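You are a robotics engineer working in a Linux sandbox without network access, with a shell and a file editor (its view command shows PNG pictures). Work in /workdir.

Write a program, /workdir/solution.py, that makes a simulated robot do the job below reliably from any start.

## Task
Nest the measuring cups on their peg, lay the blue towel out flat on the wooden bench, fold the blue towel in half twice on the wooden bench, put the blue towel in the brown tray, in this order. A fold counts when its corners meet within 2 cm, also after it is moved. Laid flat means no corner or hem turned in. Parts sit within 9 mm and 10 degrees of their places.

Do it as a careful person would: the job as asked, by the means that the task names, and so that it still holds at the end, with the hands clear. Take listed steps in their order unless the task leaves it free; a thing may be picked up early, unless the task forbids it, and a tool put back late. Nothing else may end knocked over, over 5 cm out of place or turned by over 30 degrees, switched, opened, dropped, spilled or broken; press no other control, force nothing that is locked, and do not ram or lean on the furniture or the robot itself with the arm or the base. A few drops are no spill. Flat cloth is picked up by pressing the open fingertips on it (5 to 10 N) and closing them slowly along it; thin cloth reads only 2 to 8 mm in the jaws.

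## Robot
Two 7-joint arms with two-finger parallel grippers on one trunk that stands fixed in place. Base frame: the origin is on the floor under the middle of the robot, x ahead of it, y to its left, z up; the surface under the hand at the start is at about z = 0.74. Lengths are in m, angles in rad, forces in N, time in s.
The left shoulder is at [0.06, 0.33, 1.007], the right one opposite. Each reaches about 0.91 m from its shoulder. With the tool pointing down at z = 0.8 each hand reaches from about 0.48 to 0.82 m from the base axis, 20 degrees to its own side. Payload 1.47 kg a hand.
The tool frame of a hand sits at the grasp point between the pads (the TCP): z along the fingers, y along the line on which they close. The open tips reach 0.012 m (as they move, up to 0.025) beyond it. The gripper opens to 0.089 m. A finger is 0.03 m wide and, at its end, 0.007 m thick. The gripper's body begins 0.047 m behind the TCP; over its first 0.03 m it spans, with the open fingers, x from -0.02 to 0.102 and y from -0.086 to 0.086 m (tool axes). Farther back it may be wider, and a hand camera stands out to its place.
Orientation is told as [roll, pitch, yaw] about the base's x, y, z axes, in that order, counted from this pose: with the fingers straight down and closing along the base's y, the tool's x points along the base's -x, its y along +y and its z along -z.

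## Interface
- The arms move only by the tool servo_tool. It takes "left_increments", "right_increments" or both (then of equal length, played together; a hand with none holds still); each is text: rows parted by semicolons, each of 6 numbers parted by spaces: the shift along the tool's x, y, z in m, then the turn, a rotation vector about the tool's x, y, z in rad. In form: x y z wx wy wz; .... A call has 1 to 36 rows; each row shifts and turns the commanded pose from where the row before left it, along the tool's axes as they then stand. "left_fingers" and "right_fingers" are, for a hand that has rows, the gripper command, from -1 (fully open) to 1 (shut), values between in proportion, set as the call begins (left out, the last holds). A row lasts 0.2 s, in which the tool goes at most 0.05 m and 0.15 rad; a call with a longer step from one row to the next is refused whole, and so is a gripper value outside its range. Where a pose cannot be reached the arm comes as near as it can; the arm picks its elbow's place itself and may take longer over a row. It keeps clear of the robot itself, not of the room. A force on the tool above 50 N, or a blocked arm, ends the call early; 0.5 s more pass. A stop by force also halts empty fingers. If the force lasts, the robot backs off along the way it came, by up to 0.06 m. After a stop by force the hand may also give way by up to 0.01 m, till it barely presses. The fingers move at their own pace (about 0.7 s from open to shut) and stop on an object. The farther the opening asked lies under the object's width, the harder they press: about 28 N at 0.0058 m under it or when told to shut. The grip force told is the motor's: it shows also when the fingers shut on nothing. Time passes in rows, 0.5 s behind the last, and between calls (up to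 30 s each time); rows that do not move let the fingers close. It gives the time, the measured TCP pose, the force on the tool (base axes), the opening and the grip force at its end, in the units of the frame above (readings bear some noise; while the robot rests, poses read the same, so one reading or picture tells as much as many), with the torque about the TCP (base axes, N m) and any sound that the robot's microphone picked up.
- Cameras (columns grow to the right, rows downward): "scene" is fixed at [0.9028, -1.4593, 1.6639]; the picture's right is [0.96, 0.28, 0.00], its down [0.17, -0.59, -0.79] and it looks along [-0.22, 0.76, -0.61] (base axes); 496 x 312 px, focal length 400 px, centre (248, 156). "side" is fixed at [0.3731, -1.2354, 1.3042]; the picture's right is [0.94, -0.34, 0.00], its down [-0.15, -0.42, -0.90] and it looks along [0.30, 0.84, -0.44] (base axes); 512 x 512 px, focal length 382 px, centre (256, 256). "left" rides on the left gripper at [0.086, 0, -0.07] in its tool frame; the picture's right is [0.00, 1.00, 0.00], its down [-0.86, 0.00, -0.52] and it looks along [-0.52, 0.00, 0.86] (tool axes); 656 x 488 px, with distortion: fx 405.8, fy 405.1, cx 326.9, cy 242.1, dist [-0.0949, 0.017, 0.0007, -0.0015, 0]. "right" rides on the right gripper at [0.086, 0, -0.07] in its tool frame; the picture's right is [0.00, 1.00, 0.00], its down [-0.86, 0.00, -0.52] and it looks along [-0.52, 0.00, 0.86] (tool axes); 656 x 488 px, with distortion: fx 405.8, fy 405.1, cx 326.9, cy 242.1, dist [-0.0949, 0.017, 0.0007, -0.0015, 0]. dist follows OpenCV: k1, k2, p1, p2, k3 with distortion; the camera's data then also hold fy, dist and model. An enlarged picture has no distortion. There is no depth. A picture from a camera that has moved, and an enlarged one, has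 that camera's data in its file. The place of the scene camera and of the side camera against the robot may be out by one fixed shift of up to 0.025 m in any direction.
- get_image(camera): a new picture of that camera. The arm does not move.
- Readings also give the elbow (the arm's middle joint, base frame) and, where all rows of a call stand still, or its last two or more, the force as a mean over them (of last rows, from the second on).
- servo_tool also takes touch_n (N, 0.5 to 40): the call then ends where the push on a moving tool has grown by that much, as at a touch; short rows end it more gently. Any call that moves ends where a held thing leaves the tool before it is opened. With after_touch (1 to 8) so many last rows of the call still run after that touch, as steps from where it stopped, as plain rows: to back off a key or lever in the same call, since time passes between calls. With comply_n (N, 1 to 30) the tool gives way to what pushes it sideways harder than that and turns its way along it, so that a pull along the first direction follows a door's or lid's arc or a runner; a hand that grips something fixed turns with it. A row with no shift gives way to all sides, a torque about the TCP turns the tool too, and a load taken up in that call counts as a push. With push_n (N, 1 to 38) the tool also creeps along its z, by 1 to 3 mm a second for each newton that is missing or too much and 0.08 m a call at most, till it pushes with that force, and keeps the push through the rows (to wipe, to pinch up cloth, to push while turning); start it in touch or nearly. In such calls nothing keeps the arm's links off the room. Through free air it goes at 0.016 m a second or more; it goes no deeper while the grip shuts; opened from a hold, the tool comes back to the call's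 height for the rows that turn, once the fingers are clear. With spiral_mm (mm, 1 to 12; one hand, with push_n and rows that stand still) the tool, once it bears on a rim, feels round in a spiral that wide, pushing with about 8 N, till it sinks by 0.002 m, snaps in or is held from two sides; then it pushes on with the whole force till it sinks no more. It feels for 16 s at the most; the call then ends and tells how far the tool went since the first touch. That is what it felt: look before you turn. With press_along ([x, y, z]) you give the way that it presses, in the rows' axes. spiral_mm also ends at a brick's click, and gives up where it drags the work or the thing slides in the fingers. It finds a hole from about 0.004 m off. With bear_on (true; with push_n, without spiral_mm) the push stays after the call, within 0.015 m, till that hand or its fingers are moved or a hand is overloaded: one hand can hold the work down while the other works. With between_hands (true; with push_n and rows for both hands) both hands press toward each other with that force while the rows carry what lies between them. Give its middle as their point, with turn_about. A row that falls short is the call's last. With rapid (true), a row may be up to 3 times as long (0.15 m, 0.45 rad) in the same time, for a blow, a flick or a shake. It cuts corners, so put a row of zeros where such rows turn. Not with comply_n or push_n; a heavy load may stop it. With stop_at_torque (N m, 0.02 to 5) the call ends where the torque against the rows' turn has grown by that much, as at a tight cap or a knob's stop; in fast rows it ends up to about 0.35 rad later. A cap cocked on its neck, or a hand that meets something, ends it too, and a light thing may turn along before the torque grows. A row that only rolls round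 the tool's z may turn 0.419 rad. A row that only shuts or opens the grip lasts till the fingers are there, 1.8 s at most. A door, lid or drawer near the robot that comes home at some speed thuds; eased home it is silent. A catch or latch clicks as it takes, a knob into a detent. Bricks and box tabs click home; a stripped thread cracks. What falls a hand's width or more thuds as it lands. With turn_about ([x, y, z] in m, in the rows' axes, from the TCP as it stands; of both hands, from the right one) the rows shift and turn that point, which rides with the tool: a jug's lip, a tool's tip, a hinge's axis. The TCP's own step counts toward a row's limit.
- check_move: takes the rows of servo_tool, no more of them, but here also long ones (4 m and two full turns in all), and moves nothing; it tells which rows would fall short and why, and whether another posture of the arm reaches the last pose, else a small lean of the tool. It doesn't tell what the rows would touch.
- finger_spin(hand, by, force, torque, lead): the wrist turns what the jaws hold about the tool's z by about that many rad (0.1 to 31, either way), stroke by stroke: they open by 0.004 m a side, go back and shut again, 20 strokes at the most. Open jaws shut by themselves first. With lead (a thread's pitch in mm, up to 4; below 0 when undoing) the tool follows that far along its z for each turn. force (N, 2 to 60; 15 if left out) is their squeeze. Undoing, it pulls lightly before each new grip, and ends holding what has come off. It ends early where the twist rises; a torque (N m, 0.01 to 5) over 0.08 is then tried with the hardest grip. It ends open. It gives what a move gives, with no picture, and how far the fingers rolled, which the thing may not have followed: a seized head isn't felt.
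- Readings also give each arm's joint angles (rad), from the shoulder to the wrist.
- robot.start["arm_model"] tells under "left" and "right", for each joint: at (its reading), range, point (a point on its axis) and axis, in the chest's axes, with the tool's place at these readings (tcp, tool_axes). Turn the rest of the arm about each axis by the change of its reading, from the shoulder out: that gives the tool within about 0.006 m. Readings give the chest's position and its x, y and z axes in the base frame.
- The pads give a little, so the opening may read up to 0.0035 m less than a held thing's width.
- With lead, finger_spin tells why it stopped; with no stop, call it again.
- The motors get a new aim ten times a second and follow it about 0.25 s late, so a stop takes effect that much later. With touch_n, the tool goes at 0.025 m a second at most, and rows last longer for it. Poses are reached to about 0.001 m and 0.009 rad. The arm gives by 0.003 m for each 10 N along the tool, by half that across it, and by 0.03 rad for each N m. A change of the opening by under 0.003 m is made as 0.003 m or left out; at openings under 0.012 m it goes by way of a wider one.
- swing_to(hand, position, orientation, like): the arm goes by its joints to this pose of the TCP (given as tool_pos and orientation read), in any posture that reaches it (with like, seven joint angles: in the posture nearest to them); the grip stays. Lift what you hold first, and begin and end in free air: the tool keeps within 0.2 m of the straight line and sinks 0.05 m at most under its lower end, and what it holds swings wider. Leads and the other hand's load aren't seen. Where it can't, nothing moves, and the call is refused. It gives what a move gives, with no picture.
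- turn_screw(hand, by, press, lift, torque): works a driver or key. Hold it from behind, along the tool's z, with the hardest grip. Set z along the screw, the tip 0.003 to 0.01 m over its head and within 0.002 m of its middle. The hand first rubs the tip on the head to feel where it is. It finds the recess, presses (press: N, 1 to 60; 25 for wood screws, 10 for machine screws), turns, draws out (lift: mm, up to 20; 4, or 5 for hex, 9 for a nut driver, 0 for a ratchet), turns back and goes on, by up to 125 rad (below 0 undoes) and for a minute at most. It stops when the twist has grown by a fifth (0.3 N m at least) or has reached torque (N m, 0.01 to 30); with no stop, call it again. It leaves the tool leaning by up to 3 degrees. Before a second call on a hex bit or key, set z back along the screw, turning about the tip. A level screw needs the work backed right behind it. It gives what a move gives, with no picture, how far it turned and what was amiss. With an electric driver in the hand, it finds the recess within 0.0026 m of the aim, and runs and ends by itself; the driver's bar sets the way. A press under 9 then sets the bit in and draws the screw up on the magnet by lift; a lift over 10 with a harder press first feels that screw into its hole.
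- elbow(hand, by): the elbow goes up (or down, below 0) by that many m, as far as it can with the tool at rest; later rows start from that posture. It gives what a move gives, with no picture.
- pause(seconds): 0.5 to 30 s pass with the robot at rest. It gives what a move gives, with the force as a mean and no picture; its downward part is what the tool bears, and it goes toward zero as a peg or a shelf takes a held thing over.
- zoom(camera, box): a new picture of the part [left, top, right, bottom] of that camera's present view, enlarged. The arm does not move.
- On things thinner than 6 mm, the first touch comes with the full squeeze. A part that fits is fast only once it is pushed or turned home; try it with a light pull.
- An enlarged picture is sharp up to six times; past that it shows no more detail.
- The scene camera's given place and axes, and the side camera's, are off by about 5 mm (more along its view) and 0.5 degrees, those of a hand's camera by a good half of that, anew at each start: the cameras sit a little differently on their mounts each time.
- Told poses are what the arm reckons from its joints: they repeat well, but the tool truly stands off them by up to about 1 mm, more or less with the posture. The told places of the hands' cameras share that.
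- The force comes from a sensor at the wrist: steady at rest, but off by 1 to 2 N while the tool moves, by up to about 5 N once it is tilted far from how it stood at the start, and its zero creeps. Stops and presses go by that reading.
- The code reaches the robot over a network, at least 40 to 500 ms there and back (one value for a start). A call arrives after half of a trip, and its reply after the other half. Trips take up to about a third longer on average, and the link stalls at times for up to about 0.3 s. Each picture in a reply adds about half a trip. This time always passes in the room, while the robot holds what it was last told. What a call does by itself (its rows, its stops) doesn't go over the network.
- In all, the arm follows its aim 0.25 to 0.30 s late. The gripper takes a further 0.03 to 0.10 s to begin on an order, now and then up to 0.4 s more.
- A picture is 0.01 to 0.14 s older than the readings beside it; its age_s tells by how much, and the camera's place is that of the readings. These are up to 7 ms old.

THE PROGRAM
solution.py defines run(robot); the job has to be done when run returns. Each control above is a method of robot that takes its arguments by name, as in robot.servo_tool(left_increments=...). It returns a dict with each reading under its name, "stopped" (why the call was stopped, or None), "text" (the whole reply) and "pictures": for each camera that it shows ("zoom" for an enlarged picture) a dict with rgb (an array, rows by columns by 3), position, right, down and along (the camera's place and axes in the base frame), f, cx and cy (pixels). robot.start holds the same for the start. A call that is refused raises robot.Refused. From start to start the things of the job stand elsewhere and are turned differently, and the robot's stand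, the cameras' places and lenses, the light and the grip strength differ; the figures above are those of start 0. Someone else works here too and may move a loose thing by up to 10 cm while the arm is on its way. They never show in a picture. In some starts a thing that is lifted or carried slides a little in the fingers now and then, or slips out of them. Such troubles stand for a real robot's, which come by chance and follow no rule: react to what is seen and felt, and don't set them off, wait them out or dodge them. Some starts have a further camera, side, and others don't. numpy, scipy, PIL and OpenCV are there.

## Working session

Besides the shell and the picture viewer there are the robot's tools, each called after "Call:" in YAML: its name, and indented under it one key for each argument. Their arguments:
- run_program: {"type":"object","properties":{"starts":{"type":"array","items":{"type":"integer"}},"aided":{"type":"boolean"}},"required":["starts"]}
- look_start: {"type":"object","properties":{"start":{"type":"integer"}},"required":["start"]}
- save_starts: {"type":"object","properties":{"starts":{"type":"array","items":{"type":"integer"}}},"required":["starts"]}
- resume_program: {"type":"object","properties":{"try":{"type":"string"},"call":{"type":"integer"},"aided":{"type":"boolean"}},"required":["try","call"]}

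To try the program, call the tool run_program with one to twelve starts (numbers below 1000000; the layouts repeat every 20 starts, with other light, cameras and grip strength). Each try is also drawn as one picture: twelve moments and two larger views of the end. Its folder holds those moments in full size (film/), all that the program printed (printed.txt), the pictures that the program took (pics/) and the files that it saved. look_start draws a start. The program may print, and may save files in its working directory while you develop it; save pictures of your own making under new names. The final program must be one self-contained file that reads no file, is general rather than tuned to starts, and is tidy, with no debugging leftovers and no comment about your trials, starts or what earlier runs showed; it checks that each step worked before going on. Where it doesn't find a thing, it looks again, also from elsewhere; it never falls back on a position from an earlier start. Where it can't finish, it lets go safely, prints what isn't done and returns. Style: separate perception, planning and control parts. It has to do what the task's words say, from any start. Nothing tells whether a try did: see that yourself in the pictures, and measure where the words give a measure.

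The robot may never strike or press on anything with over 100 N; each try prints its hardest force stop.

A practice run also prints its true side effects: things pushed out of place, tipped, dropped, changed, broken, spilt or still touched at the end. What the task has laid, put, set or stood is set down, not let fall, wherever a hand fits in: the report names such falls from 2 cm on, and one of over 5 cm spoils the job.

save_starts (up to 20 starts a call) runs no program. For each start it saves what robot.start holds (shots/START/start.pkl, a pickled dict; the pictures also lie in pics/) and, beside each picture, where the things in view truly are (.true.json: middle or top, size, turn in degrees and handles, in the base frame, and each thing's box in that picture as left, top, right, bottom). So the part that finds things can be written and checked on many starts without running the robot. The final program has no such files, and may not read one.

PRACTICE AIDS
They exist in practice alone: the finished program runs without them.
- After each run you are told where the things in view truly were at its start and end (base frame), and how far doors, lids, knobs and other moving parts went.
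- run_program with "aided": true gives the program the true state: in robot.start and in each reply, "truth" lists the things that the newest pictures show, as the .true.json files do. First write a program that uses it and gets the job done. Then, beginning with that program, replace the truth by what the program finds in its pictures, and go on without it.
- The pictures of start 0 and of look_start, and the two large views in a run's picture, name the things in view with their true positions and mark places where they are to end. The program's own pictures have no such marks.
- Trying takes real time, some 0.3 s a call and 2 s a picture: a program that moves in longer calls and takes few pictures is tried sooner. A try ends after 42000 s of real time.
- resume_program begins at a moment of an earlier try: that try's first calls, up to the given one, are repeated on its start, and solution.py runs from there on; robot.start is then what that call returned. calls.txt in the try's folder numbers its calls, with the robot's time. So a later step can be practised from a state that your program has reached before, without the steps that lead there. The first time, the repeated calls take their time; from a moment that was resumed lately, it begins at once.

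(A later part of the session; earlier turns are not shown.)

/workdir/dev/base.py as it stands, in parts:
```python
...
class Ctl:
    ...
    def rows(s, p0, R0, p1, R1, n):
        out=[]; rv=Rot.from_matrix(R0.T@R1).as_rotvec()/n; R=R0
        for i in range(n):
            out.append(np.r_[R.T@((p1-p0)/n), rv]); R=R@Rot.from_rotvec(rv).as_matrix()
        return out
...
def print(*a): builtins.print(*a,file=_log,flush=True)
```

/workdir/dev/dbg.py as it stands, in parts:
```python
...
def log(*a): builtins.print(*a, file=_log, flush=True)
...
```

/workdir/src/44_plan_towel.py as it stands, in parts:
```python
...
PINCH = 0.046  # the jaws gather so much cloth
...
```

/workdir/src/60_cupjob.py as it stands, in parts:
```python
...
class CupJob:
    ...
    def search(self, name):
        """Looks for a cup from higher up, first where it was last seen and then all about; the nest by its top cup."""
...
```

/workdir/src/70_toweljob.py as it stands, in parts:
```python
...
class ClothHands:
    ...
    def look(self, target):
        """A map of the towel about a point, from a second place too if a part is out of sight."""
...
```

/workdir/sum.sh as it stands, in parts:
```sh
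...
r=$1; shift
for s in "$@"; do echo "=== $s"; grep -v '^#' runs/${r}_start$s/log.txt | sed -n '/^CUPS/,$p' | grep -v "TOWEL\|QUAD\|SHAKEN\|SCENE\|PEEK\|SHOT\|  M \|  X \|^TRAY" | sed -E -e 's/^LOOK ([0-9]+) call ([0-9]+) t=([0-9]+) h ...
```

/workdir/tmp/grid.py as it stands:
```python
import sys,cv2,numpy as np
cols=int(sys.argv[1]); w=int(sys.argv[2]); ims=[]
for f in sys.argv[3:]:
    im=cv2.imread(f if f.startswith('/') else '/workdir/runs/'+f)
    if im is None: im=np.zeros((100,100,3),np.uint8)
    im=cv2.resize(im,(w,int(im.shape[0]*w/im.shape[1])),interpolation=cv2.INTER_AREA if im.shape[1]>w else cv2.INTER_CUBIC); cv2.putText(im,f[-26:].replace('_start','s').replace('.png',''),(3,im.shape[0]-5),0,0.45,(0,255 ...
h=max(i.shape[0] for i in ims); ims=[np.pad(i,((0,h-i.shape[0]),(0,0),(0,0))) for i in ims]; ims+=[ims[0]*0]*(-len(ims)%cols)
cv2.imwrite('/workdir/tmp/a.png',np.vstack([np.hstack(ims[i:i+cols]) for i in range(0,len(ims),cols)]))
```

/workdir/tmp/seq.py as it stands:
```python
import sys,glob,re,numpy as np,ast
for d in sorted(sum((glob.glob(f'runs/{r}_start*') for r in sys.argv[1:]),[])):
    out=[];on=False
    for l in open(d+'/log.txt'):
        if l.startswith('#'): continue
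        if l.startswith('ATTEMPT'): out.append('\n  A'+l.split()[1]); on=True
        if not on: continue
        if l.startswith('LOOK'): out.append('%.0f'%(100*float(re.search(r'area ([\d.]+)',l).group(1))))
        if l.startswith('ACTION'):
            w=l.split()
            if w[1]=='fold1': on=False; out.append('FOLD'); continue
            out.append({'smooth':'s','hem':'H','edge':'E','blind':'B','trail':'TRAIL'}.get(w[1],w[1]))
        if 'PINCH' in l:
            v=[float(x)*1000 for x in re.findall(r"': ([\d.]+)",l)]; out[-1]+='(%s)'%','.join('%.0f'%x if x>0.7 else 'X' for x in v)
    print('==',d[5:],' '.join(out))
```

```bash
cd /workdir && python3 tmp/seq.py 044; python3 tmp/seq.py 039 | head -40; for s in 76 77 78 81 82 84 85 86 87; do echo $s; grep -E 'PEEK' runs/044_start$s/log.txt | sed -e 's/, /,/g' | head -5 | tail -3; done
```

```text
== 044_start76 
  A0 31 B(2,4) 49 B(3,6) 60 H(3,2) 26 B(5,5) 32 E(3,3) 58 H(2,2) 76 s 102 s 102 FOLD
== 044_start77 
  A0 28 B(4,3) 49 E(X,3) 51 E(4,3) 47 H(4,3) 67 s 86 H(3,3) 73 s 101 s 101 FOLD
== 044_start78 
  A0 30 B(4,3) 48 E(4,3) 49 H(2,3) 76 s 102 s 102 FOLD
== 044_start79 
  A0 26 B(3,3) 49 E(4,3) 43 H(2,3) 70 s 102 s 102 H(2,2) 81 s 89 E(2,3) 78 E(3,2) 74 H(3,4) 69 s 102 s 102 H(2,2) 80 s 100 s 100 E(3,2) 67 H(3,4) 64 s 102 s 102 FOLD 
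  A1 28 none(3) TRAIL 21 B(5,12) 33 B(2,5)
== 044_start80 
  A0 23 B(8,6) 42 E(4,3) 80 H(2,2) 31 B(4,3) TRAIL 31 B(3,4) 34 B(4,4) 33 B(4,4) 39 B(4,2) TRAIL 33 B(4,2) 67 E(2,3) 66 E(2,3) 64 E(4,2) 67 E(4,3) 69 E(5,2) 69 E(4,2) 69 E(2,3) 52 E(4,5) TRAIL 22 B(3,2)
== 044_start81 
  A0 29 B(5,4) 46 E(4,3) 43 H(2,3) 70 s 102 s 102 FOLD 
  A1 27 E(3,3) 31 E(3,4) 34 E(5,4) 34 E(3,4) TRAIL 36 B(13,3) 51 H(3,3) 52 H(3,2) 71 s 102 s 102 FOLD
== 044_start82 
  A0 27 B(4,6) 45 E(3,3) 47 H(3,3) 75 s 102 s 102 FOLD 
  A1 42 H(4,4) 26 E(4,3) 39 E(3,2) 63 H(3,2) 75 s 102 s 102 FOLD
== 044_start83 
  A0 33 B(3,5) 22 B(3,6) 38 B(3,4) 32 B(4,8) 38 E(4,3) TRAIL 30 E 30 B(4,4) 41 B(5,4) 40 B(3,3) 43 E(4,3) TRAIL 28 none(6) TRAIL 32 E(5,2) 47 E(11,3) 67 H(2,2) 75 s 101 s 102 H(3,3) 71 s 102 s 102 FOLD
== 044_start84 
  A0 27 B(3,3) 50 E(3,3) 84 H(2,X) 81 H(2,2) 81 s 102 s 102 FOLD
== 044_start85 
  A0 29 B(3,2) 56 B(4,3) 61 E(4,3) 56 E(4,4) 54 E(2,3) 67 H(5,2) 79 s 101 s 102 FOLD
== 044_start86 
  A0 27 B(3,17) 49 E(3,3) 44 E(4,3) 39 E(3,2) 43 E(4,3) 39 E(3,3) 42 H(3,2) 74 s 101 s 102 FOLD
== 044_start87 
  A0 25 B(4,5) 46 E(6,3) 50 H(4,3) 78 s 101 s 101 FOLD
== 039_start40 
  A0 23 B(5,3) 45 E(3,3) 71 H(4,X) 72 H(4,3) 72 s 102 s 102 FOLD
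== 039_start41 
  A0 29 B(4,5) 43 E(4,3) 46 E(3,2) 37 E(8,3) 48 H(3,3) 72 s 102 s 101 FOLD
== 039_start42 
  A0 27 B(3,4) 49 E(3,3) 42 H(3,2) 77 s 102 s 102 FOLD
== 039_start43 
  A0 33 B(4,6) 69 H(3,3) 73 s 102 s 102 FOLD
== 039_start44 
  A0 27 B(3,4) 43 E(3,3) 45 E(3,3) 80 H(3,2) 73 s 102 s 102 FOLD
== 039_start45 
  A0 29 B(2,3) 57 B(3,3) 76 H(3,2) 78 s 101 s 101 FOLD
== 039_start46 
  A0 26 B(6,16) 44 E(4,3) 51 H(3,3) 76 s 101 H(3,2) 72 s 102 s 102 FOLD
== 039_start47 
  A0 25 B(4,3) 45 H(3,3) 79 s 102 s 102 FOLD
== 039_start48 
  A0 30 B(5,4) 43 E(3,3) 52 H(3,3) 75 s 102 s 102 FOLD
== 039_start49 
  A0 29 B(3,4) 54 E(5,2) 56 E(3,3) 75 E(3,2) 75 H(2,X) 73 E(4,3) 68 E(3,2) 73 H(2,3) 71 H(3,14) 63 E(3,3) 73 H(2,3) 72 E(4,3) 61 H(2,3) 70 H(2,2) 72 H(3,X) 67 E(2,8) 62 H(3,2) 69 H(2,2) 74 H(3,2) 64 E(3,2) 63 H(3,3) 71 H(3,5) 55 E(3,3) 65 E(5,3) 62 E(7,2) 65 H(13,2) 78 H(3,3) 68 H(2,2) 72 H(2,2) 73 H(2,2)
== 039_start50 
  A0 27 B(5,4) 41 E(3,3) 45 H(8,3) 73 s 102 s 102 H(3,3) 72 s 102 s 103 FOLD
== 039_start51 
  A0 27 B(3,3) 50 E(3,3) 81 E(2,3) 67 H(X,2) 67 H(3,3) 74 s 102 s 102 FOLD
76
  PEEK 3 hang [ 0.171 -0.171  0.793] [[6,-7,44],[20,-4,53],[-27,4,59],[1,6,50]]
  PEEK 4 laid [ 0.38  -0.195  0.746] [[-6,-5,0],[5,-1,0],[-1,-3,17],[2,10,3]]
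  PEEK 5 dragged [ 0.318 -0.343  0.751] [[-3,8,8],[-4,3,6],[-3,1,17],[9,-12,9]]
77
  PEEK 3 hang [ 0.173 -0.14   0.791] [[4,-1,45],[15,1,53],[-16,0,55],[-3,1,46]]
  PEEK 4 laid [ 0.382 -0.172  0.744] [[-2,-1,2],[2,4,0],[2,-4,7],[-3,1,3]]
  PEEK 5 dragged [ 0.337 -0.325  0.751] [[0,1,9],[0,-1,6],[-1,-2,15],[2,3,10]]
78
  PEEK 3 hang [0.168 0.051 0.794] [[-14,6,63],[0,7,55],[2,3,39],[14,-17,54]]
  PEEK 4 laid [0.387 0.044 0.743] [[-7,18,4],[-14,16,2],[-24,13,0],[44,-46,1]]
  PEEK 5 dragged [ 0.517 -0.322  0.758] [[9,4,20],[10,6,18],[4,12,21],[-23,-22,11]]
81
  PEEK 3 hang [0.198 0.078 0.796] [[-16,2,65],[-9,10,59],[2,5,39],[24,-16,55]]
  PEEK 4 laid [0.429 0.098 0.743] [[7,4,4],[1,1,3],[-15,-3,0],[8,-3,0]]
  PEEK 5 hang [ 0.216 -0.026  0.777] [[-6,168,36],[8,164,32],[9,-170,34],[-13,-163,40]]
82
  PEEK 3 hang [ 0.194 -0.089  0.777] [[-7,-168,40],[2,-164,33],[11,167,36],[-7,163,36]]
  PEEK 4 laid [ 0.267 -0.088  0.742] [[1,-168,2],[-2,-167,1],[0,170,0],[0,166,2]]
  PEEK 5 hang [0.166 0.019 0.794] [[-16,-8,58],[-8,-2,52],[3,8,48],[22,2,53]]
84
  PEEK 3 hang [0.169 0.    0.793] [[-24,-2,57],[-8,6,53],[8,-1,45],[25,-2,53]]
  PEEK 4 laid [0.391 0.018 0.744] [[-7,19,4],[-15,13,4],[-19,10,0],[41,-44,3]]
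  PEEK 5 dragged [ 0.488 -0.342  0.75 ] [[5,-4,12],[-3,3,14],[-4,6,6],[2,-6,6]]
85
  PEEK 3 hang [0.16  0.025 0.793] [[-11,-8,58],[-2,1,51],[4,4,47],[9,4,53]]
  PEEK 4 laid [0.385 0.063 0.744] [[2,1,5],[-5,-1,5],[-3,1,1],[7,0,0]]
  PEEK 5 dragged [ 0.503 -0.347  0.75 ] [[0,-3,11],[-1,4,10],[0,3,8],[0,-4,6]]
86
  PEEK 3 hang [0.176 0.063 0.795] [[-9,5,63],[0,3,56],[1,8,43],[8,-15,53]]
  PEEK 4 laid [0.375 0.072 0.743] [[4,6,6],[4,3,3],[-11,2,0],[4,-10,0]]
  PEEK 5 dragged [ 0.54  -0.358  0.75 ] [[5,-5,13],[2,-4,9],[0,5,9],[-6,2,7]]
87
  PEEK 3 hang [0.178 0.026 0.792] [[-27,-5,58],[-14,1,47],[6,3,41],[35,-1,57]]
  PEEK 4 laid [0.387 0.025 0.743] [[-8,23,3],[-15,18,4],[-21,17,0],[42,-57,0]]
  PEEK 4 dragged [ 0.539 -0.388  0.751] [[4,-3,12],[-2,2,13],[-1,6,8],[-1,-5,6]]
```

```bash
cd /workdir && python3 - <<'E'
import glob,re,ast,numpy as np
for f in sorted(glob.glob('runs/042_*/log.txt')):
    t=open(f).read(); edge=re.search(r'SCENE edge (\S+)',t).group(1); out=[]; hang=None
    for l in t.splitlines():
        if l.startswith('  X hang'): hang=np.array(ast.literal_eval(l[l.index('[['):l.index(']]')+2]))
        if l.startswith('  X laid'):
            K=np.array(ast.literal_eval(l[l.index('[['):l.index(']]')+2])); e=max(np.linalg.norm(a-b) for a in K for b in K)
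            out.append('%s:%d%s'%(l.split()[2][:5],e,'*' if e>45 else ''))
    print(f[5:16],edge,' '.join(out))
E
python3 tmp/grid.py 3 460 044_start78/peek_03.png 044_start84/peek_03.png 044_start87/peek_03.png 044_start78/peek_04.png 044_start84/peek_04.png 044_start82/peek_05.png
```

```text
042_start64 0.216 now:37 taut:36 lean:45* right:38 fast:41 high:50* nogap:47* now:45* slack:42 low:39 leftf:33 slack:42 leftf:33 right:42 nogap:48* high:48* fast:45* low:42 now:43 taut:43 lean:47* right:47* high:49* slack:44 leftf:37 taut:43 nogap:51* low:43 lean:45* fast:43 now:43
042_start65 0.216 now:13 nogap:26 low:21 taut:15 lean:16 right:18 fast:15 high:13 leftf:16 now:15 slack:16 taut:16 nogap:17 leftf:18 fast:15 low:19 right:22 high:16 now:16 slack:18 lean:17 taut:17 now:18 low:21 nogap:19 slack:15 high:17 lean:15 fast:16 leftf:18 right:17
042_start66 0.216 now:11 high:9 low:15 fast:13 now:12 slack:11 nogap:14 right:21 taut:17 lean:14 leftf:12 slack:12 lean:13 taut:13 high:12 leftf:12 fast:14 low:12 now:13 nogap:19 right:14 high:12 nogap:19 leftf:12 lean:12 low:12 slack:12 fast:12 right:14 now:13 taut:12
042_start67 0.216 now:21 lean:21 taut:23 nogap:24 fast:19 leftf:18 slack:22 now:22 right:23 low:26 high:25 fast:25 lean:27 nogap:29 taut:26 slack:26 right:25 leftf:24 high:25 low:26 now:24 now:24 lean:33 fast:32 low:30 leftf:29 nogap:32 taut:33 right:31 high:30 slack:26
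042_start68 0.264 now:31 nogap:33 slack:36 lean:36 high:33 right:44 taut:22 leftf:25 low:23 fast:22 now:21 nogap:31 right:22 slack:39 now:37 taut:21 high:30 leftf:25 low:24 fast:23 lean:23 lean:22 right:23 fast:22 low:25 slack:22 nogap:23 leftf:25 now:22 taut:21 high:24
042_start69 0.213 now:9 high:12 nogap:11 now:8 fast:7 low:7 right:9 slack:8 taut:7 leftf:11 lean:10 taut:8 fast:10 right:9 high:8 lean:12 nogap:13 leftf:15 now:11 slack:10 low:10 fast:10 taut:10 right:13 lean:16 high:13 slack:13 now:12 nogap:14 leftf:15 low:13
042_start70 0.204 now:15 lean:15 high:11 right:15 now:12 low:12 nogap:17 taut:12 leftf:11 fast:11 slack:12 fast:14 high:12 nogap:24 lean:14 right:11 taut:17 low:17 slack:14 leftf:14 now:14 taut:17 lean:18 low:18 now:18 high:17 slack:16 leftf:16 nogap:25 fast:16 right:17
042_start71 0.267 now:13 lean:13 low:13 high:12 nogap:15 slack:12 right:11 taut:10 fast:10 now:10 leftf:12 nogap:14 low:13 leftf:12 slack:11 fast:12 now:12 high:12 lean:12 taut:13 right:15 nogap:14 taut:13 lean:16 fast:13 right:14 high:14 leftf:13 slack:14 now:15 low:16
042_start72 0.216 now:61* high:49* low:37 lean:30 taut:17 fast:34 slack:41 leftf:29 nogap:29 right:35 now:19 slack:30 low:24 fast:26 lean:30 right:33 leftf:24 high:32 taut:28 nogap:29 now:30 low:27 fast:29 leftf:26 slack:34 taut:28 right:36 lean:27 nogap:30 high:30 now:21
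042_start73 0.216 now:48* right:21 taut:12 high:19 slack:16 leftf:16 lean:18 fast:19 now:17 low:20 nogap:25 nogap:25 high:22 low:20 leftf:18 now:19 fast:17 right:21 lean:20 slack:21 taut:20 nogap:26 lean:22 low:22 leftf:24 right:23 high:24 fast:23 taut:25 slack:25 now:25
042_start74 0.216 now:13 now:11 lean:13 taut:12 slack:11 low:14 right:15 leftf:16 nogap:14 fast:16 high:15 slack:15 high:15 fast:17 right:16 lean:21 now:18 taut:18 low:18 nogap:22 leftf:18 fast:18 right:21 now:19 nogap:25 slack:20 low:19 high:19 lean:20 leftf:21 taut:21
042_start75 0.216 now:21 taut:16 nogap:21 slack:18 leftf:20 lean:18 low:19 right:21 high:18 now:19 fast:21 nogap:23 low:20 high:22 lean:21 taut:21 slack:19 right:21 leftf:23 now:22 fast:24 taut:22 now:23 low:23 lean:25 leftf:25 fast:22 right:25 nogap:22 high:24 slack:24
```

View /workdir/tmp/a.png

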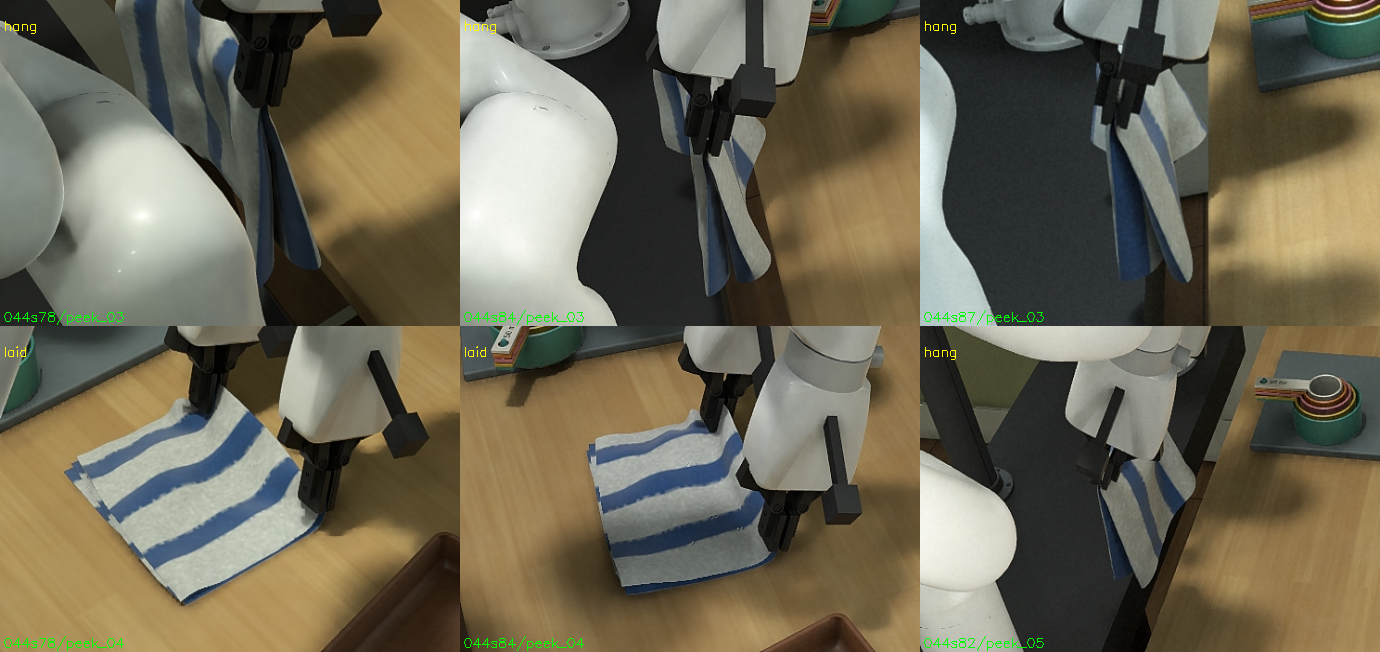

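```bash
cd /workdir && ls runs/044_start80/map_* | wc -l; python3 tmp/grid.py 6 260 $(for i in 01 02 03 04 05 06 07 08 09 10 11 12 13 14 15 16 17 18; do echo 044_start80/map_$i.png; done); grep -E '^ACTION|SPAN|COVER' runs/044_start80/log.txt | cut -c1-170 | sed 's/np.float64//g'
```

```text
18
ACTION blind 0.99 best 0.99 ['(0.43 -0.10) #2@27', '(0.45 -0.25) #0@46'] faces [-1, -1] lean [(0.0), (0.0)] took 0.2
  SPAN 0.276 of 0.336 [-0.5 -0.3 -0.2] [ 0.6  0.6 -0.2]
ACTION edge -0.10 best -0.10 ['(0.59 0.01) #2@46', '(0.45 -0.22) #3@22'] faces [1, 1] lean [(0.0), (0.0)] took 0.1
  SPAN 0.329 of 0.336 [-0.3 -0.9 -0.1] [0.2 1.2 0. ]
ACTION hem -0.89 best -0.89 ['(0.30 -0.21) #3@49', '(0.52 -0.33) #0@46'] faces [1, 1] lean [(0.0), (0.0)] took 0.1
  SPAN 0.296 of 0.296 [-0.1  0.   0.2] [ 0.   0.1 -0.5]
ACTION blind 1.02 best 0.73 ['(0.50 -0.23) #3@90', '(0.33 -0.25) #0@52'] faces [1, 1] lean [(0.0), (0.0)] took 4.4
ACTION trail right
ACTION blind 1.00 best 0.95 ['(0.41 -0.12) #2@29', '(0.64 -0.22) #3@72'] faces [-1, -1] lean [(0.0), (0.0)] took 1.3
  SPAN 0.33 of 0.336 [ 0.1 -2.6  0.4] [ 0.2  2.5 -0.5]
ACTION blind 0.67 best 0.67 ['(0.62 -0.11) #1@92', '(0.61 -0.38) #0@34'] faces [-1, -1] lean [(0.0), (0.0)] took 0.1
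  SPAN 0.305 of 0.336 [ 0.  -1.9 -0.1] [ 0.3  2.2 -0.2]
ACTION blind 0.66 best 0.66 ['(0.60 0.05) #1@90', '(0.61 -0.21) #3@125'] faces [-1, -1] lean [(0.0), (0.0)] took 0.1
  SPAN 0.29 of 0.336 [-0.4 -2.3  0.1] [ 0.3  2.7 -0.4]
ACTION blind 0.68 best 0.68 ['(0.59 0.04) #2@41', '(0.51 -0.12) #1@18'] faces [1, 1] lean [(0.0), (0.0)] took 0.3
ACTION trail right
ACTION blind 0.73 best 0.73 ['(0.46 -0.10) #0@68', '(0.70 -0.14) #1@6'] faces [-1, -1] lean [(0.0), (0.0)] took 0.1
  SPAN 0.316 of 0.336 [-0.1 -1.   0.4] [ 0.1  1.7 -0.3]
ACTION edge -0.21 best -0.91 ['(0.46 -0.10) #0@164', '(0.44 -0.34) #2@29'] faces [1, 1] lean [(0.0), (0.0)] took 0.5
  SPAN 0.252 of 0.336 [-0.6 -1.   0.1] [0.  1.6 0.1]
ACTION edge -0.18 best -0.18 ['(0.44 0.02) #3@83', '(0.31 -0.20) #2@20'] faces [1, 1] lean [(0.0), (0.0)] took 0.2
  SPAN 0.276 of 0.336 [-0.8 -1.2  0.4] [ 0.   1.6 -0.3]
ACTION edge -0.24 best -0.24 ['(0.63 -0.01) #0@50', '(0.50 -0.23) #1@58'] faces [-1, -1] lean [(0.0), (0.0)] took 0.1
  SPAN 0.256 of 0.336 [ 0.  -2.4 -0.2] [-0.3  2.6  0. ]
ACTION edge -0.20 best -0.20 ['(0.42 -0.11) #3@26', '(0.41 -0.37) #2@39'] faces [1, 1] lean [(0.0), (0.0)] took 0.2
  SPAN 0.264 of 0.336 [ 0.  -2.   0.3] [0.  2.8 0. ]
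ACTION edge -0.21 best -0.21 ['(0.64 -0.00) #0@57', '(0.52 -0.22) #1@52'] faces [-1, -1] lean [(0.0), (0.0)] took 0.1
  SPAN 0.264 of 0.336 [-0.5 -1.3  0.2] [-0.2  2.   0.1]
ACTION edge -0.23 best -0.23 ['(0.40 -0.13) #3@34', '(0.45 -0.38) #2@43'] faces [1, 1] lean [(0.0), (0.0)] took 0.1
  SPAN 0.267 of 0.336 [-0.4 -1.1  0.2] [-0.1  1.9  0.3]
ACTION edge -0.25 best -0.25 ['(0.45 0.00) #3@53', '(0.33 -0.22) #2@50'] faces [1, 1] lean [(0.0), (0.0)] took 0.2
  SPAN 0.271 of 0.336 [-0.7  0.5  0.6] [-0.4  0.4  0.3]
ACTION edge -0.17 best -0.17 ['(0.42 -0.00) #3@45', '(0.33 -0.21) #2@47'] faces [1, 1] lean [(0.0), (0.0)] took 0.1
ACTION trail left
ACTION blind 0.93 best 0.85 ['(0.62 -0.07) #0@58', '(0.61 -0.21) #1@18'] faces [1, 1] lean [(0.0), (0.0)] took 0.6
  SPAN 0.324 of 0.336 [-0.3 -0.8  0.4] [0.1 0.9 0.3]
```

View /workdir/tmp/a.png

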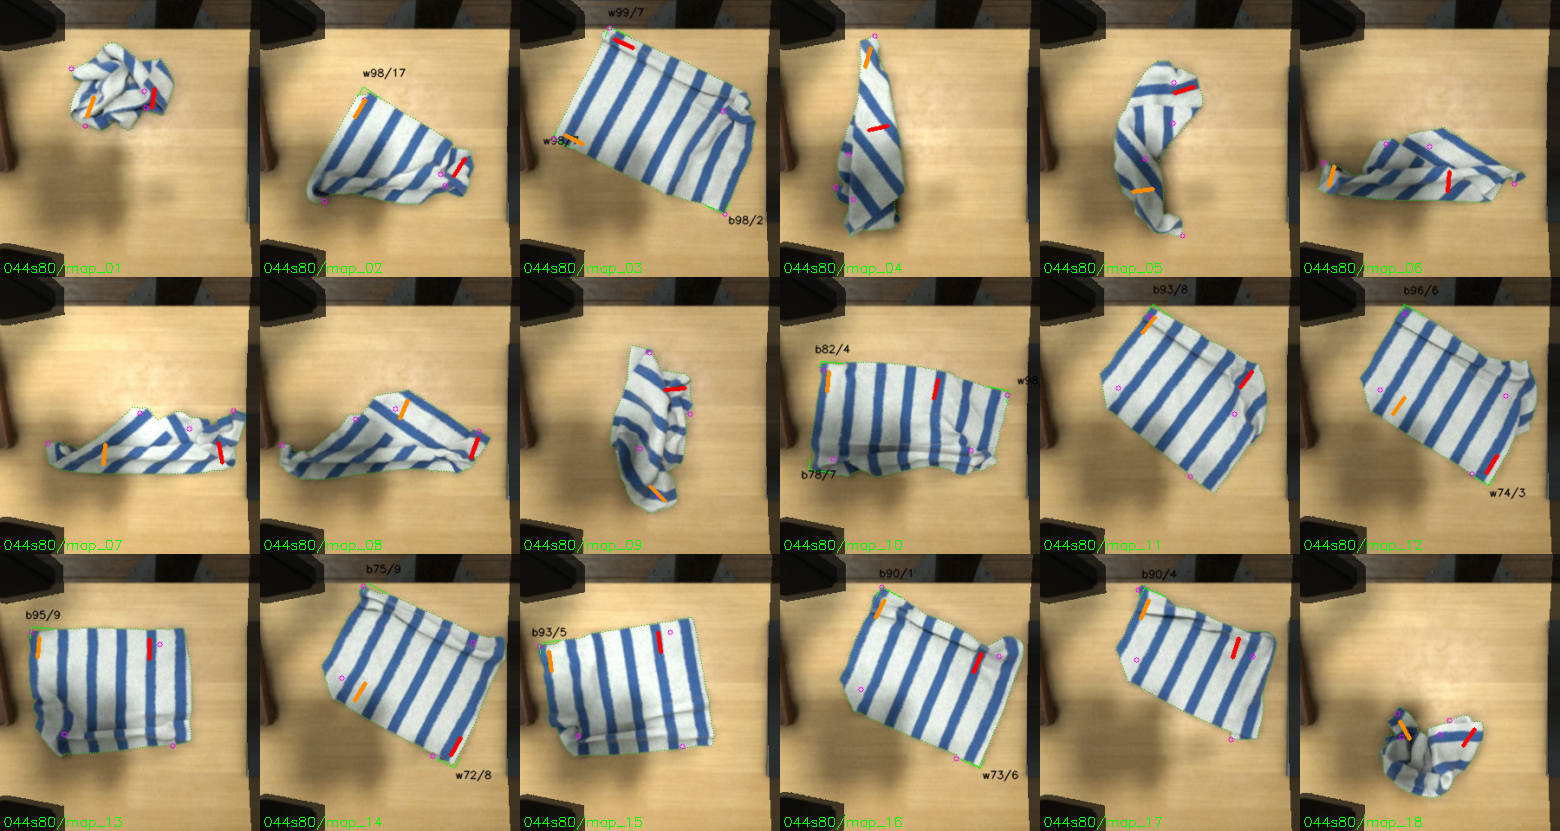

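```bash
cd /workdir && python3 tmp/grid.py 7 222 $(for i in 01 02 03 04 05 06 07 08 09 10 11 12 13 14; do echo 044_start83/map_$i.png; done) $(for i in 01 02 03 04 05 06 07; do echo 044_start86/map_$i.png; done) $(for i in 01 02 03 04 05 06 07; do echo 044_start85/map_$i.png; done); grep -A16 'ACTION hem' runs/044_start80/log.txt | sed -e 's/q\[[^]]*\]//g' | cut -c1-260 | tail -8;  grep -A24 -m1 'ACTION hem' runs/044_start80/log.txt | sed -e 's/q\[[^]]*\]//g' | cut -c1-300 | tail -9; echo;  grep -A24 -m1 'ACTION hem' runs/044_start76/log.txt | sed -e 's/q\[[^]]*\]//g' | cut -c1-300 | tail -15
```

```text
#145 t=316.4 w=29 servo[3] push_n=3 left_fin=1.0 right_fi=1.0 l [ 0.299 -0.215  0.768] [0.   0.   2.67] F[ 1.2 -0.8  3. ] op0.0020/3  | r [ 0.522 -0.33   0.766] [0.  0.  2.7] F[-0.5 -0.2  3.1] op0.0017/27   
#146 t=317.7 w=6 servo[1]  l [ 0.299 -0.214  0.778] [0.   0.   2.67] F[-0.2  0.   0.2] op0.0020/3  | r [ 0.522 -0.329  0.777] [0.  0.  2.7] F[ 0.3 -0.1  0.2] op0.0017/28   
  PINCH {'left': 0.002, 'right': 0.0017} [3.0, 28.4]
#147 t=321.6 w=13 servo[16]  l [ 0.505 -0.014  1.232] [-0.16  0.12  1.73] F[0.1 0.6 0.5] op0.0009/0  | r [ 0.548 -0.261  1.232] [-0.08 -0.01  1.74] F[-0.1  0.2 -0.8] op0.0017/27  stopped in row 15 (left hand): the held thing left the tool; the commanded pose i
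#148 t=322.9 w=4 servo[2]  l [0.541 0.016 1.286] [-0.3   0.19  1.54] F[-0.7  0.4  0.8] op0.0009/0  | r [ 0.546 -0.24   1.288] [-0.14 -0.03  1.57] F[-0.1 -0.2 -0.6] op0.0017/28   
#149 t=324.9 w=5 servo[5] touch_n=3 l [0.542 0.039 1.285] [-0.3   0.19  1.54] F[-0.1  0.   0.2] op0.0009/0  | r [ 0.546 -0.263  1.287] [-0.14 -0.03  1.57] F[ 0.   0.1 -0.5] op0.0017/28   
  SPAN 0.296 of 0.296 [-0.1  0.   0.2] [ 0.   0.1 -0.5]
#150 get_image scene
#150 get_image scene
   TOWEL open 0.08 top 1.264 [[0.539, -0.293, 1.257], [0.593, -0.335, 0.863], [0.554, -0.281, 0.741], [0.555, -0.278, 0.934]] {}
#151 t=331.5 w=18 servo[24]  l [0.252 0.034 0.811] [0.46 0.   1.57] F[ 0.1 -0.3  0.4] op0.0009/0  | r [ 0.254 -0.261  0.81 ] [0.45 0.   1.57] F[ 0.3  0.  -0.3] op0.0000/23  stopped in row 24 (right hand): the held thing left the tool; the commanded pose is now the measured one 
#152 t=332.6 w=1 servo[1]  l [0.232 0.033 0.794] [ 0.5  -0.    1.57] F[ 0.1 -0.1  0.3] op0.0009/0  | r [ 0.231 -0.261  0.794] [ 0.5  -0.    1.57] F[-0.2  0.1 -0.5] op0.0000/23   
#153 get_image scene
#154 t=335.6 w=2 servo[7]  l [0.361 0.034 0.803] [ 0.5  -0.    1.57] F[ 0.  -0.1  0.6] op0.0009/0  | r [ 0.361 -0.261  0.804] [0.5  0.   1.57] F[ 0.1  0.1 -0.4] op0.0000/23   
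#155 t=337.1 w=1 servo[1] left_fin=0.21 right_fi=0.21 l [0.361 0.033 0.804] [ 0.5  -0.    1.57] F[-0.2 -0.1  0.3] op0.0348/0  | r [ 0.361 -0.261  0.804] [0.5  0.   1.57] F[ 0.1  0.1 -0.4] op0.0348/0   
#156 t=338.5 w=1 servo[2]  l [0.361 0.034 0.9  ] [0.5  0.   1.57] F[-0.2  0.   0. ] op0.0348/0  | r [ 0.36  -0.261  0.899] [0.5  0.   1.57] F[ 0.   0.  -0.2] op0.0348/0   
#157 t=344.4 w=4 servo[24] right_fi=-1.0 left_fin=-1.0 l [0.361 0.401 1.079] [ 0.   -0.    3.14] F[-0.3  0.3  0.6] op0.0887/0  | r [ 0.534 -0.166  1.222] [-0.    0.37 -1.57] F[ 1.1  0.4 -0.1] op0.0887/0   

#145 t=242.0 w=4 servo[1]  l [ 0.576 -0.028  0.777] [-0.   -0.    1.34] F[-0.5  0.5 -0.2] op0.0027/5  | r [ 0.5   -0.289  0.779] [-0.  0. -2.] F[0.  0.  0.7] op0.0019/6   
  PINCH {'left': 0.0027, 'right': 0.0019} [5.3, 5.7]
#146 t=245.5 w=15 servo[13]  l [0.559 0.029 1.144] [-0.04  0.03  1.49] F[0.  0.3 0. ] op0.0027/6  | r [ 0.533 -0.232  1.157] [-0.   -0.   -1.71] F[0.1 0.1 0. ] op0.0019/4   
#147 t=248.2 w=12 servo[6]  l [0.558 0.03  0.878] [-0.04  0.03  1.49] F[-0.2  0.4 -0.2] op0.0027/5  | r [ 0.534 -0.233  0.878] [-0.   -0.   -1.71] F[-0.1  0.   0. ] op0.0019/6   
#148 t=252.5 w=21 servo[2] touch_n=4 l [0.559 0.029 0.787] [-0.04  0.03  1.48] F[-0.4  0.4  0.2] op0.0027/5  | r [ 0.534 -0.233  0.787] [-0.   -0.   -1.71] F[ 0.2 -0.1  0.7] op0.0019/6   
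#149 t=253.8 w=5 servo[1] left_fin=0.21 right_fi=0.21 l [0.559 0.029 0.787] [-0.04  0.03  1.48] F[-0.2  0.3  0.2] op0.0350/0  | r [ 0.534 -0.233  0.787] [-0.   -0.   -1.71] F[ 0.  -0.1  0.5] op0.0350/0   
#150 t=255.0 w=4 servo[3]  l [0.559 0.03  0.9  ] [-0.04  0.03  1.49] F[-0.1  0.1  0. ] op0.0350/0  | r [ 0.533 -0.233  0.9  ] [-0.   -0.   -1.71] F[-0.3  0.3  0.1] op0.0350/0   
#151 t=256.0 w=1 servo[2]  l [0.559 0.03  0.97 ] [-0.04  0.03  1.49] F[-0.2  0.8 -0.2] op0.0350/0   
#152 t=260.0 w=3 swing[]  l [0.51 0.33 1.05] [ 0.    0.   -3.14] F[-0.5  0.3  0.3] op0.0350/0   
#153 t=263.1 w=3 servo[12] right_fi=-1.0 left_fin=-1.0 l [0.36  0.4   1.081] [ 0.    0.   -3.14] F[-0.4  0.1  0. ] op0.0889/0  | r [ 0.477 -0.124  1.224] [ 0.    0.37 -1.57] F[-0.2 -0.3  0.2] op0.0885/0   
#154 get_image right
LOOK 4 call 154 t=263 held [] area 0.256 open 0.25 [] [[0.555, 0.055, 0.75], [0.572, 0.027, 0.741], [0.517, -0.271, 0.741], [0.565, -0.228, 0.741]]
ACTION blind 0.60 best 0.60 ['(0.53 0.01) #1@45', '(0.51 -0.23) #2@43'] faces [1, 1] lean [np.float64(0.0), np.float64(0.0)] took 0.2
#155 t=270.1 w=5 servo[24] right_fi=-0.04 left_fin=-0.04 l [0.531 0.008 0.874] [0.   0.   1.36] F[-0.5  0.6 -0.2] op0.0460/0  | r [ 0.515 -0.228  0.874] [0.   0.   1.66] F[0.2 0.  0.5] op0.0464/0   
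#156 t=271.4 w=2 servo[3] left_fin=-0.04 right_fi=-0.04 l [0.531 0.007 0.804] [0.   0.   1.36] F[-0.1  0.3 -0.3] op0.0460/0  | r [ 0.514 -0.228  0.804] [0.   0.   1.66] F[-0.2  0.   0.6] op0.0464/0   
```

View /workdir/tmp/a.png

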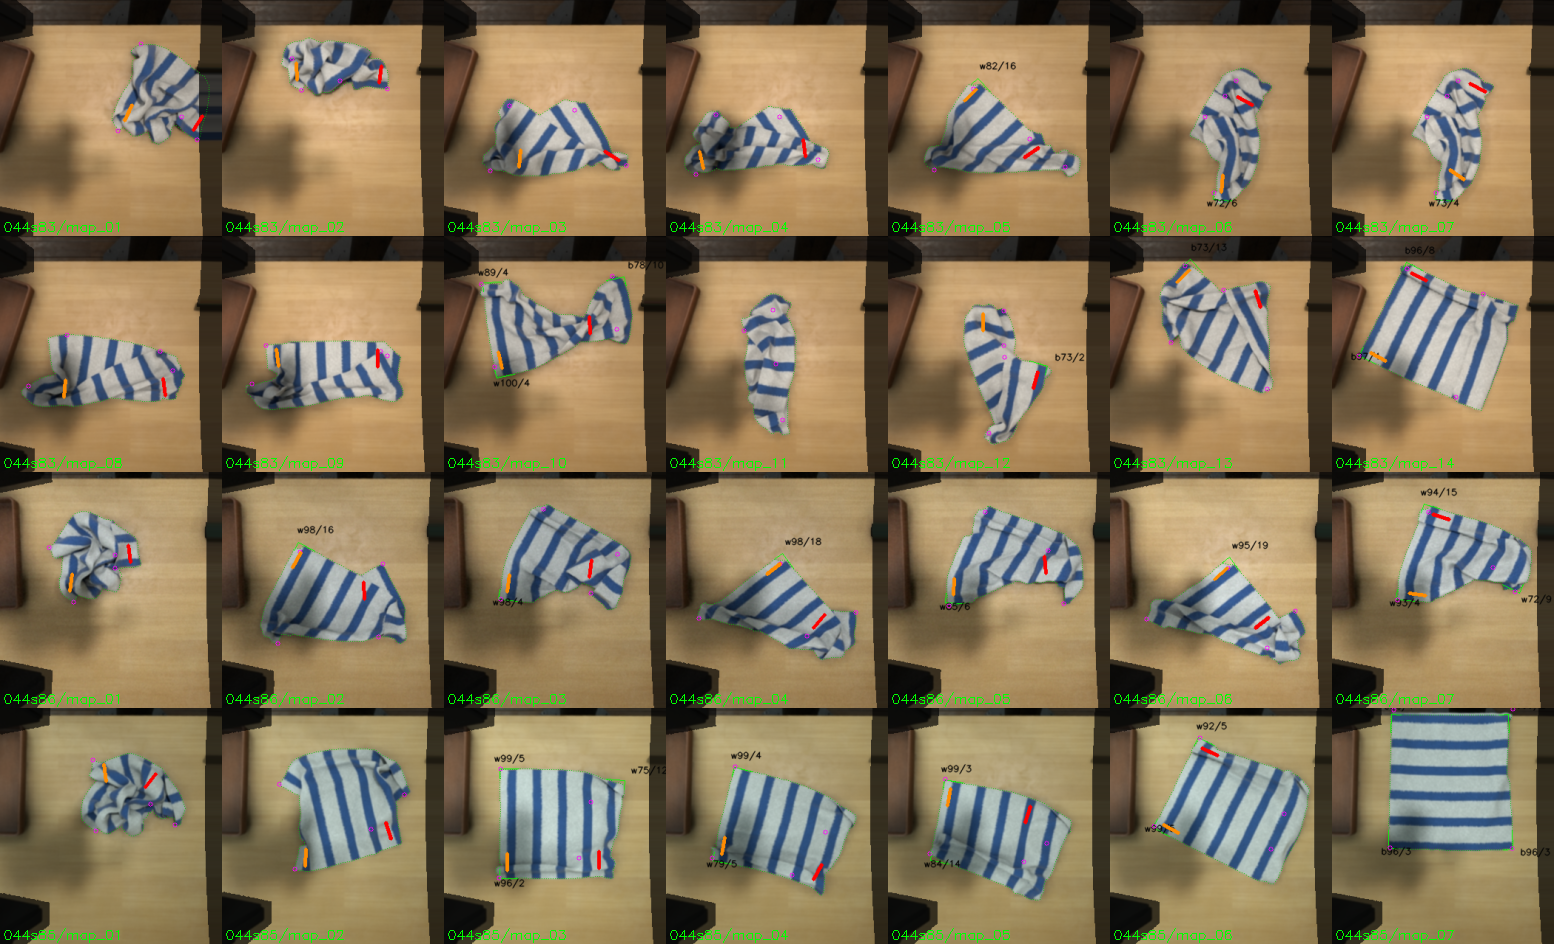

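```bash
cd /workdir && python3 - <<'E'
import glob,re,ast,numpy as np,collections
n=collections.Counter(); rows=[]
for f in sorted(glob.glob('runs/039_*/log.txt')+glob.glob('runs/04[0124]_*/log.txt')):
    L=open(f).read().splitlines(); look=None
    for i,l in enumerate(L):
        if l.startswith('LOOK'): look=l
        m=re.match(r'ACTION (hem|edge|blind) (\S+) best (\S+)',l)
        if m:
            n[m.group(1)]+=1
            if m.group(1)!='hem' and float(m.group(3))<-0.55 and float(re.search(r'area (\S+)',look).group(1))<0.85:
                n['missed hem']+=1; K=np.array(ast.literal_eval(look[look.rindex('[['):])); ids=re.findall(r'true#(\d)',look)
                rows.append((f[5:16],look.split()[1],m.group(3),ids,np.round(K[:,:2],2).tolist()))
print(n)
for r in rows: print(*r)
E
grep -A24 -m1 'ACTION hem' runs/044_start76/log.txt | cut -c1-400 | sed -n '1p;11,13p'; grep -c . /dev/null; python3 - <<'E'
import glob,re,ast,numpy as np,collections
R=[]
for f in sorted(glob.glob('/workdir/runs/039_*/log.txt')+glob.glob('/workdir/runs/04[0124]_*/log.txt')):
    L=open(f).read().splitlines()
    for i,l in enumerate(L):
        if l.startswith('  PINCH') and l.count(':')==2:
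            o=[float(x)*1000 for x in re.findall(r"': ([\d.]+)",l)]; F=ast.literal_eval(l[l.index('['):])
            if min(o)<0.7: continue
            rest=[]
            for m in L[i+1:]:
                if m.startswith('LOOK'): break
                rest.append(m)
            for h,oo,ff in zip(('left','right'),o,F):
                R.append((oo,ff,any('(%s hand): the held thing left'%h in m for m in rest[:3]),any('(%s hand): the held thing left'%h in m for m in rest)))
R=np.array(R,float)
for lo,hi in ((0.7,1.75),(1.75,2.15),(2.15,2.6),(2.6,3.4),(3.4,5),(5,30)):
    for a,b in ((0,10),(10,60)):
        s=(R[:,0]>=lo)&(R[:,0]<hi)&(R[:,1]>=a)&(R[:,1]<b); print(lo,hi,'F',a,b,'n',s.sum(),'early',int(R[s,2].sum()),'any',int(R[s,3].sum()))
E
```

```text
Counter({'edge': 321, 'hem': 293, 'blind': 163, 'missed hem': 41})
039_start49 6 -0.92 ['1', '2'] [[0.61, -0.2], [0.65, 0.08], [0.4, 0.12], [0.36, -0.3]]
039_start49 10 -0.87 ['3', '0'] [[0.46, 0.17], [0.34, 0.07], [0.26, -0.22], [0.53, -0.15]]
039_start49 12 -0.93 ['2', '1'] [[0.34, 0.04], [0.55, 0.07], [0.55, -0.26], [0.32, -0.2]]
039_start49 24 -0.84 ['2', '1', '0'] [[0.4, 0.1], [0.37, -0.19], [0.62, -0.26], [0.66, 0.01]]
039_start51 3 -0.87 ['3', '0'] [[0.63, -0.26], [0.69, 0.11], [0.43, 0.19], [0.36, -0.24]]
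041_start52 35 -0.92 ['3', '0', '1'] [[0.36, -0.17], [0.26, 0.13], [0.42, 0.01], [0.36, -0.16]]
041_start59 17 -0.93 ['0', '1', '3'] [[0.39, -0.3], [0.4, 0.12], [0.66, 0.1], [0.65, -0.27]]
041_start60 4 -0.84 ['2', '1'] [[0.61, -0.31], [0.67, -0.01], [0.38, 0.03], [0.32, -0.31]]
041_start62 13 -0.89 ['3', '0', '1'] [[0.64, -0.28], [0.64, 0.03], [0.34, -0.04], [0.43, -0.3]]
041_start62 14 -0.94 ['0', '3', '1'] [[0.58, -0.27], [0.66, -0.01], [0.44, 0.06], [0.42, -0.23]]
041_start62 15 -0.91 ['3', '0'] [[0.55, -0.26], [0.65, -0.0], [0.49, 0.05], [0.44, -0.25]]
041_start62 18 -0.84 ['0', '3'] [[0.59, -0.31], [0.59, 0.05], [0.34, 0.01], [0.34, -0.29]]
041_start62 28 -0.93 ['3', '1', '1', '1'] [[0.38, -0.21], [0.38, -0.2], [0.38, -0.22], [0.38, -0.21]]
041_start62 31 -0.90 ['0', '3', '1'] [[0.43, -0.28], [0.33, -0.25], [0.32, 0.08], [0.45, 0.04]]
041_start62 32 -0.91 ['0', '3'] [[0.33, -0.24], [0.41, 0.1], [0.63, -0.12], [0.61, -0.26]]
041_start62 53 -0.93 ['0', '3'] [[0.61, -0.29], [0.62, 0.03], [0.42, 0.11], [0.35, -0.23]]
041_start63 6 -0.87 ['2', '1'] [[0.62, -0.1], [0.57, -0.37], [0.34, -0.29], [0.42, 0.02]]
042_start64 4 -0.77 ['1', '3', '0'] [[0.67, -0.26], [0.61, 0.03], [0.49, 0.0], [0.42, -0.28]]
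042_start64 5 -0.85 ['0', '3', '1'] [[0.67, -0.26], [0.56, 0.04], [0.37, 0.13], [0.44, -0.28]]
042_start64 46 -0.88 ['2', '3', '0'] [[0.66, -0.28], [0.59, 0.07], [0.36, 0.14], [0.4, -0.3]]
042_start64 55 -0.94 ['1', '2'] [[0.42, -0.28], [0.4, 0.05], [0.65, 0.01], [0.64, -0.24]]
042_start65 35 -0.90 ['3', '2'] [[0.38, -0.2], [0.37, -0.19], [0.37, -0.19], [0.38, -0.19]]
042_start66 7 -0.94 ['0', '3', '2'] [[0.58, -0.26], [0.64, 0.06], [0.46, 0.21], [0.38, -0.22]]
042_start66 8 -0.92 ['3', '2', '0'] [[0.58, -0.29], [0.57, 0.08], [0.47, 0.12], [0.45, -0.22]]
042_start66 56 -0.93 ['0', '3'] [[0.66, 0.07], [0.54, -0.27], [0.35, -0.3], [0.4, 0.07]]
042_start66 72 -0.92 ['3', '2', '0', '1'] [[0.33, 0.17], [0.32, -0.26], [0.57, -0.3], [0.61, 0.14]]
042_start67 10 -0.92 ['2', '3'] [[0.38, -0.21], [0.37, -0.21], [0.37, -0.21], [0.39, -0.21]]
042_start67 18 -0.89 ['0', '3'] [[0.74, -0.04], [0.38, 0.1], [0.28, -0.2], [0.68, -0.28]]
042_start67 25 -0.95 ['3', '2'] [[0.39, -0.21], [0.38, -0.21], [0.38, -0.21], [0.39, -0.2]]
042_start70 30 -0.89 ['2', '3'] [[0.37, -0.23], [0.36, -0.24], [0.36, -0.24], [0.38, -0.24]]
042_start71 3 -0.89 ['3', '0'] [[0.62, -0.26], [0.65, 0.11], [0.38, 0.19], [0.36, -0.25]]
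042_start71 4 -0.87 ['3', '0'] [[0.63, -0.22], [0.6, 0.14], [0.41, 0.18], [0.38, -0.2]]
042_start72 38 -0.88 ['2', '3', '1'] [[0.36, 0.15], [0.31, -0.26], [0.59, -0.32], [0.62, 0.1]]
042_start73 9 -0.91 ['3', '1'] [[0.38, -0.21], [0.36, -0.2], [0.36, -0.2], [0.38, -0.21]]
042_start74 27 -0.93 ['3', '2'] [[0.38, -0.09], [0.36, -0.08], [0.36, -0.08], [0.38, -0.09]]
042_start75 9 -0.88 ['2', '3'] [[0.38, -0.12], [0.36, -0.12], [0.36, -0.12], [0.38, -0.12]]
042_start75 10 -0.90 ['2', '3'] [[0.38, -0.12], [0.36, -0.12], [0.36, -0.12], [0.38, -0.12]]
044_start80 10 -0.91 ['3', '2', '1'] [[0.6, -0.01], [0.62, -0.33], [0.42, -0.36], [0.47, 0.07]]
044_start83 10 -0.93 ['3', '0', '2'] [[0.33, -0.36], [0.45, 0.01], [0.31, -0.0], [0.55, -0.32]]
044_start85 3 -0.95 ['3', '0', '2'] [[0.66, -0.24], [0.61, -0.03], [0.45, 0.01], [0.36, -0.24]]
044_start85 4 -0.93 ['3', '0'] [[0.61, -0.27], [0.65, -0.05], [0.54, 0.04], [0.36, -0.2]]
ACTION hem -0.37 best -0.87 ['(0.58 -0.03) #0@62', '(0.50 -0.29) #3@26'] faces [-1, -1] lean [np.float64(0.0), np.float64(0.0)] took 0.1
#145 t=242.0 w=4 servo[1]  l [ 0.576 -0.028  0.777] [-0.   -0.    1.34] F[-0.5  0.5 -0.2] op0.0027/5 q[ 3.  -1.1 -2.1  1.4 -1.   1.2 -0.7] | r [ 0.5   -0.289  0.779] [-0.  0. -2.] F[0.  0.  0.7] op0.0019/6 q[ 0.3  0.2 -0.2  2.3  0.1  0.6 -1.1]  
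  PINCH {'left': 0.0027, 'right': 0.0019} [5.3, 5.7]
#146 t=245.5 w=15 servo[13]  l [0.559 0.029 1.144] [-0.04  0.03  1.49] F[0.  0.3 0. ] op0.0027/6 q[ 3.  -0.8 -1.6  0.9 -1.   2.  -0.7] | r [ 0.533 -0.232  1.157] [-0.   -0.   -1.71] F[0.1 0.1 0. ] op0.0019/4 q[ 0.3  0.1 -0.1  1.4  0.   1.7 -1.2]  
0
0.7 1.75 F 0 10 n 13 early 3 any 5
0.7 1.75 F 10 60 n 15 early 1 any 4
1.75 2.15 F 0 10 n 47 early 1 any 11
1.75 2.15 F 10 60 n 89 early 1 any 3
2.15 2.6 F 0 10 n 136 early 1 any 1
2.15 2.6 F 10 60 n 127 early 0 any 0
2.6 3.4 F 0 10 n 553 early 0 any 0
2.6 3.4 F 10 60 n 242 early 0 any 0
3.4 5 F 0 10 n 77 early 1 any 1
3.4 5 F 10 60 n 181 early 0 any 0
5 30 F 0 10 n 12 early 1 any 1
5 30 F 10 60 n 144 early 0 any 1
```

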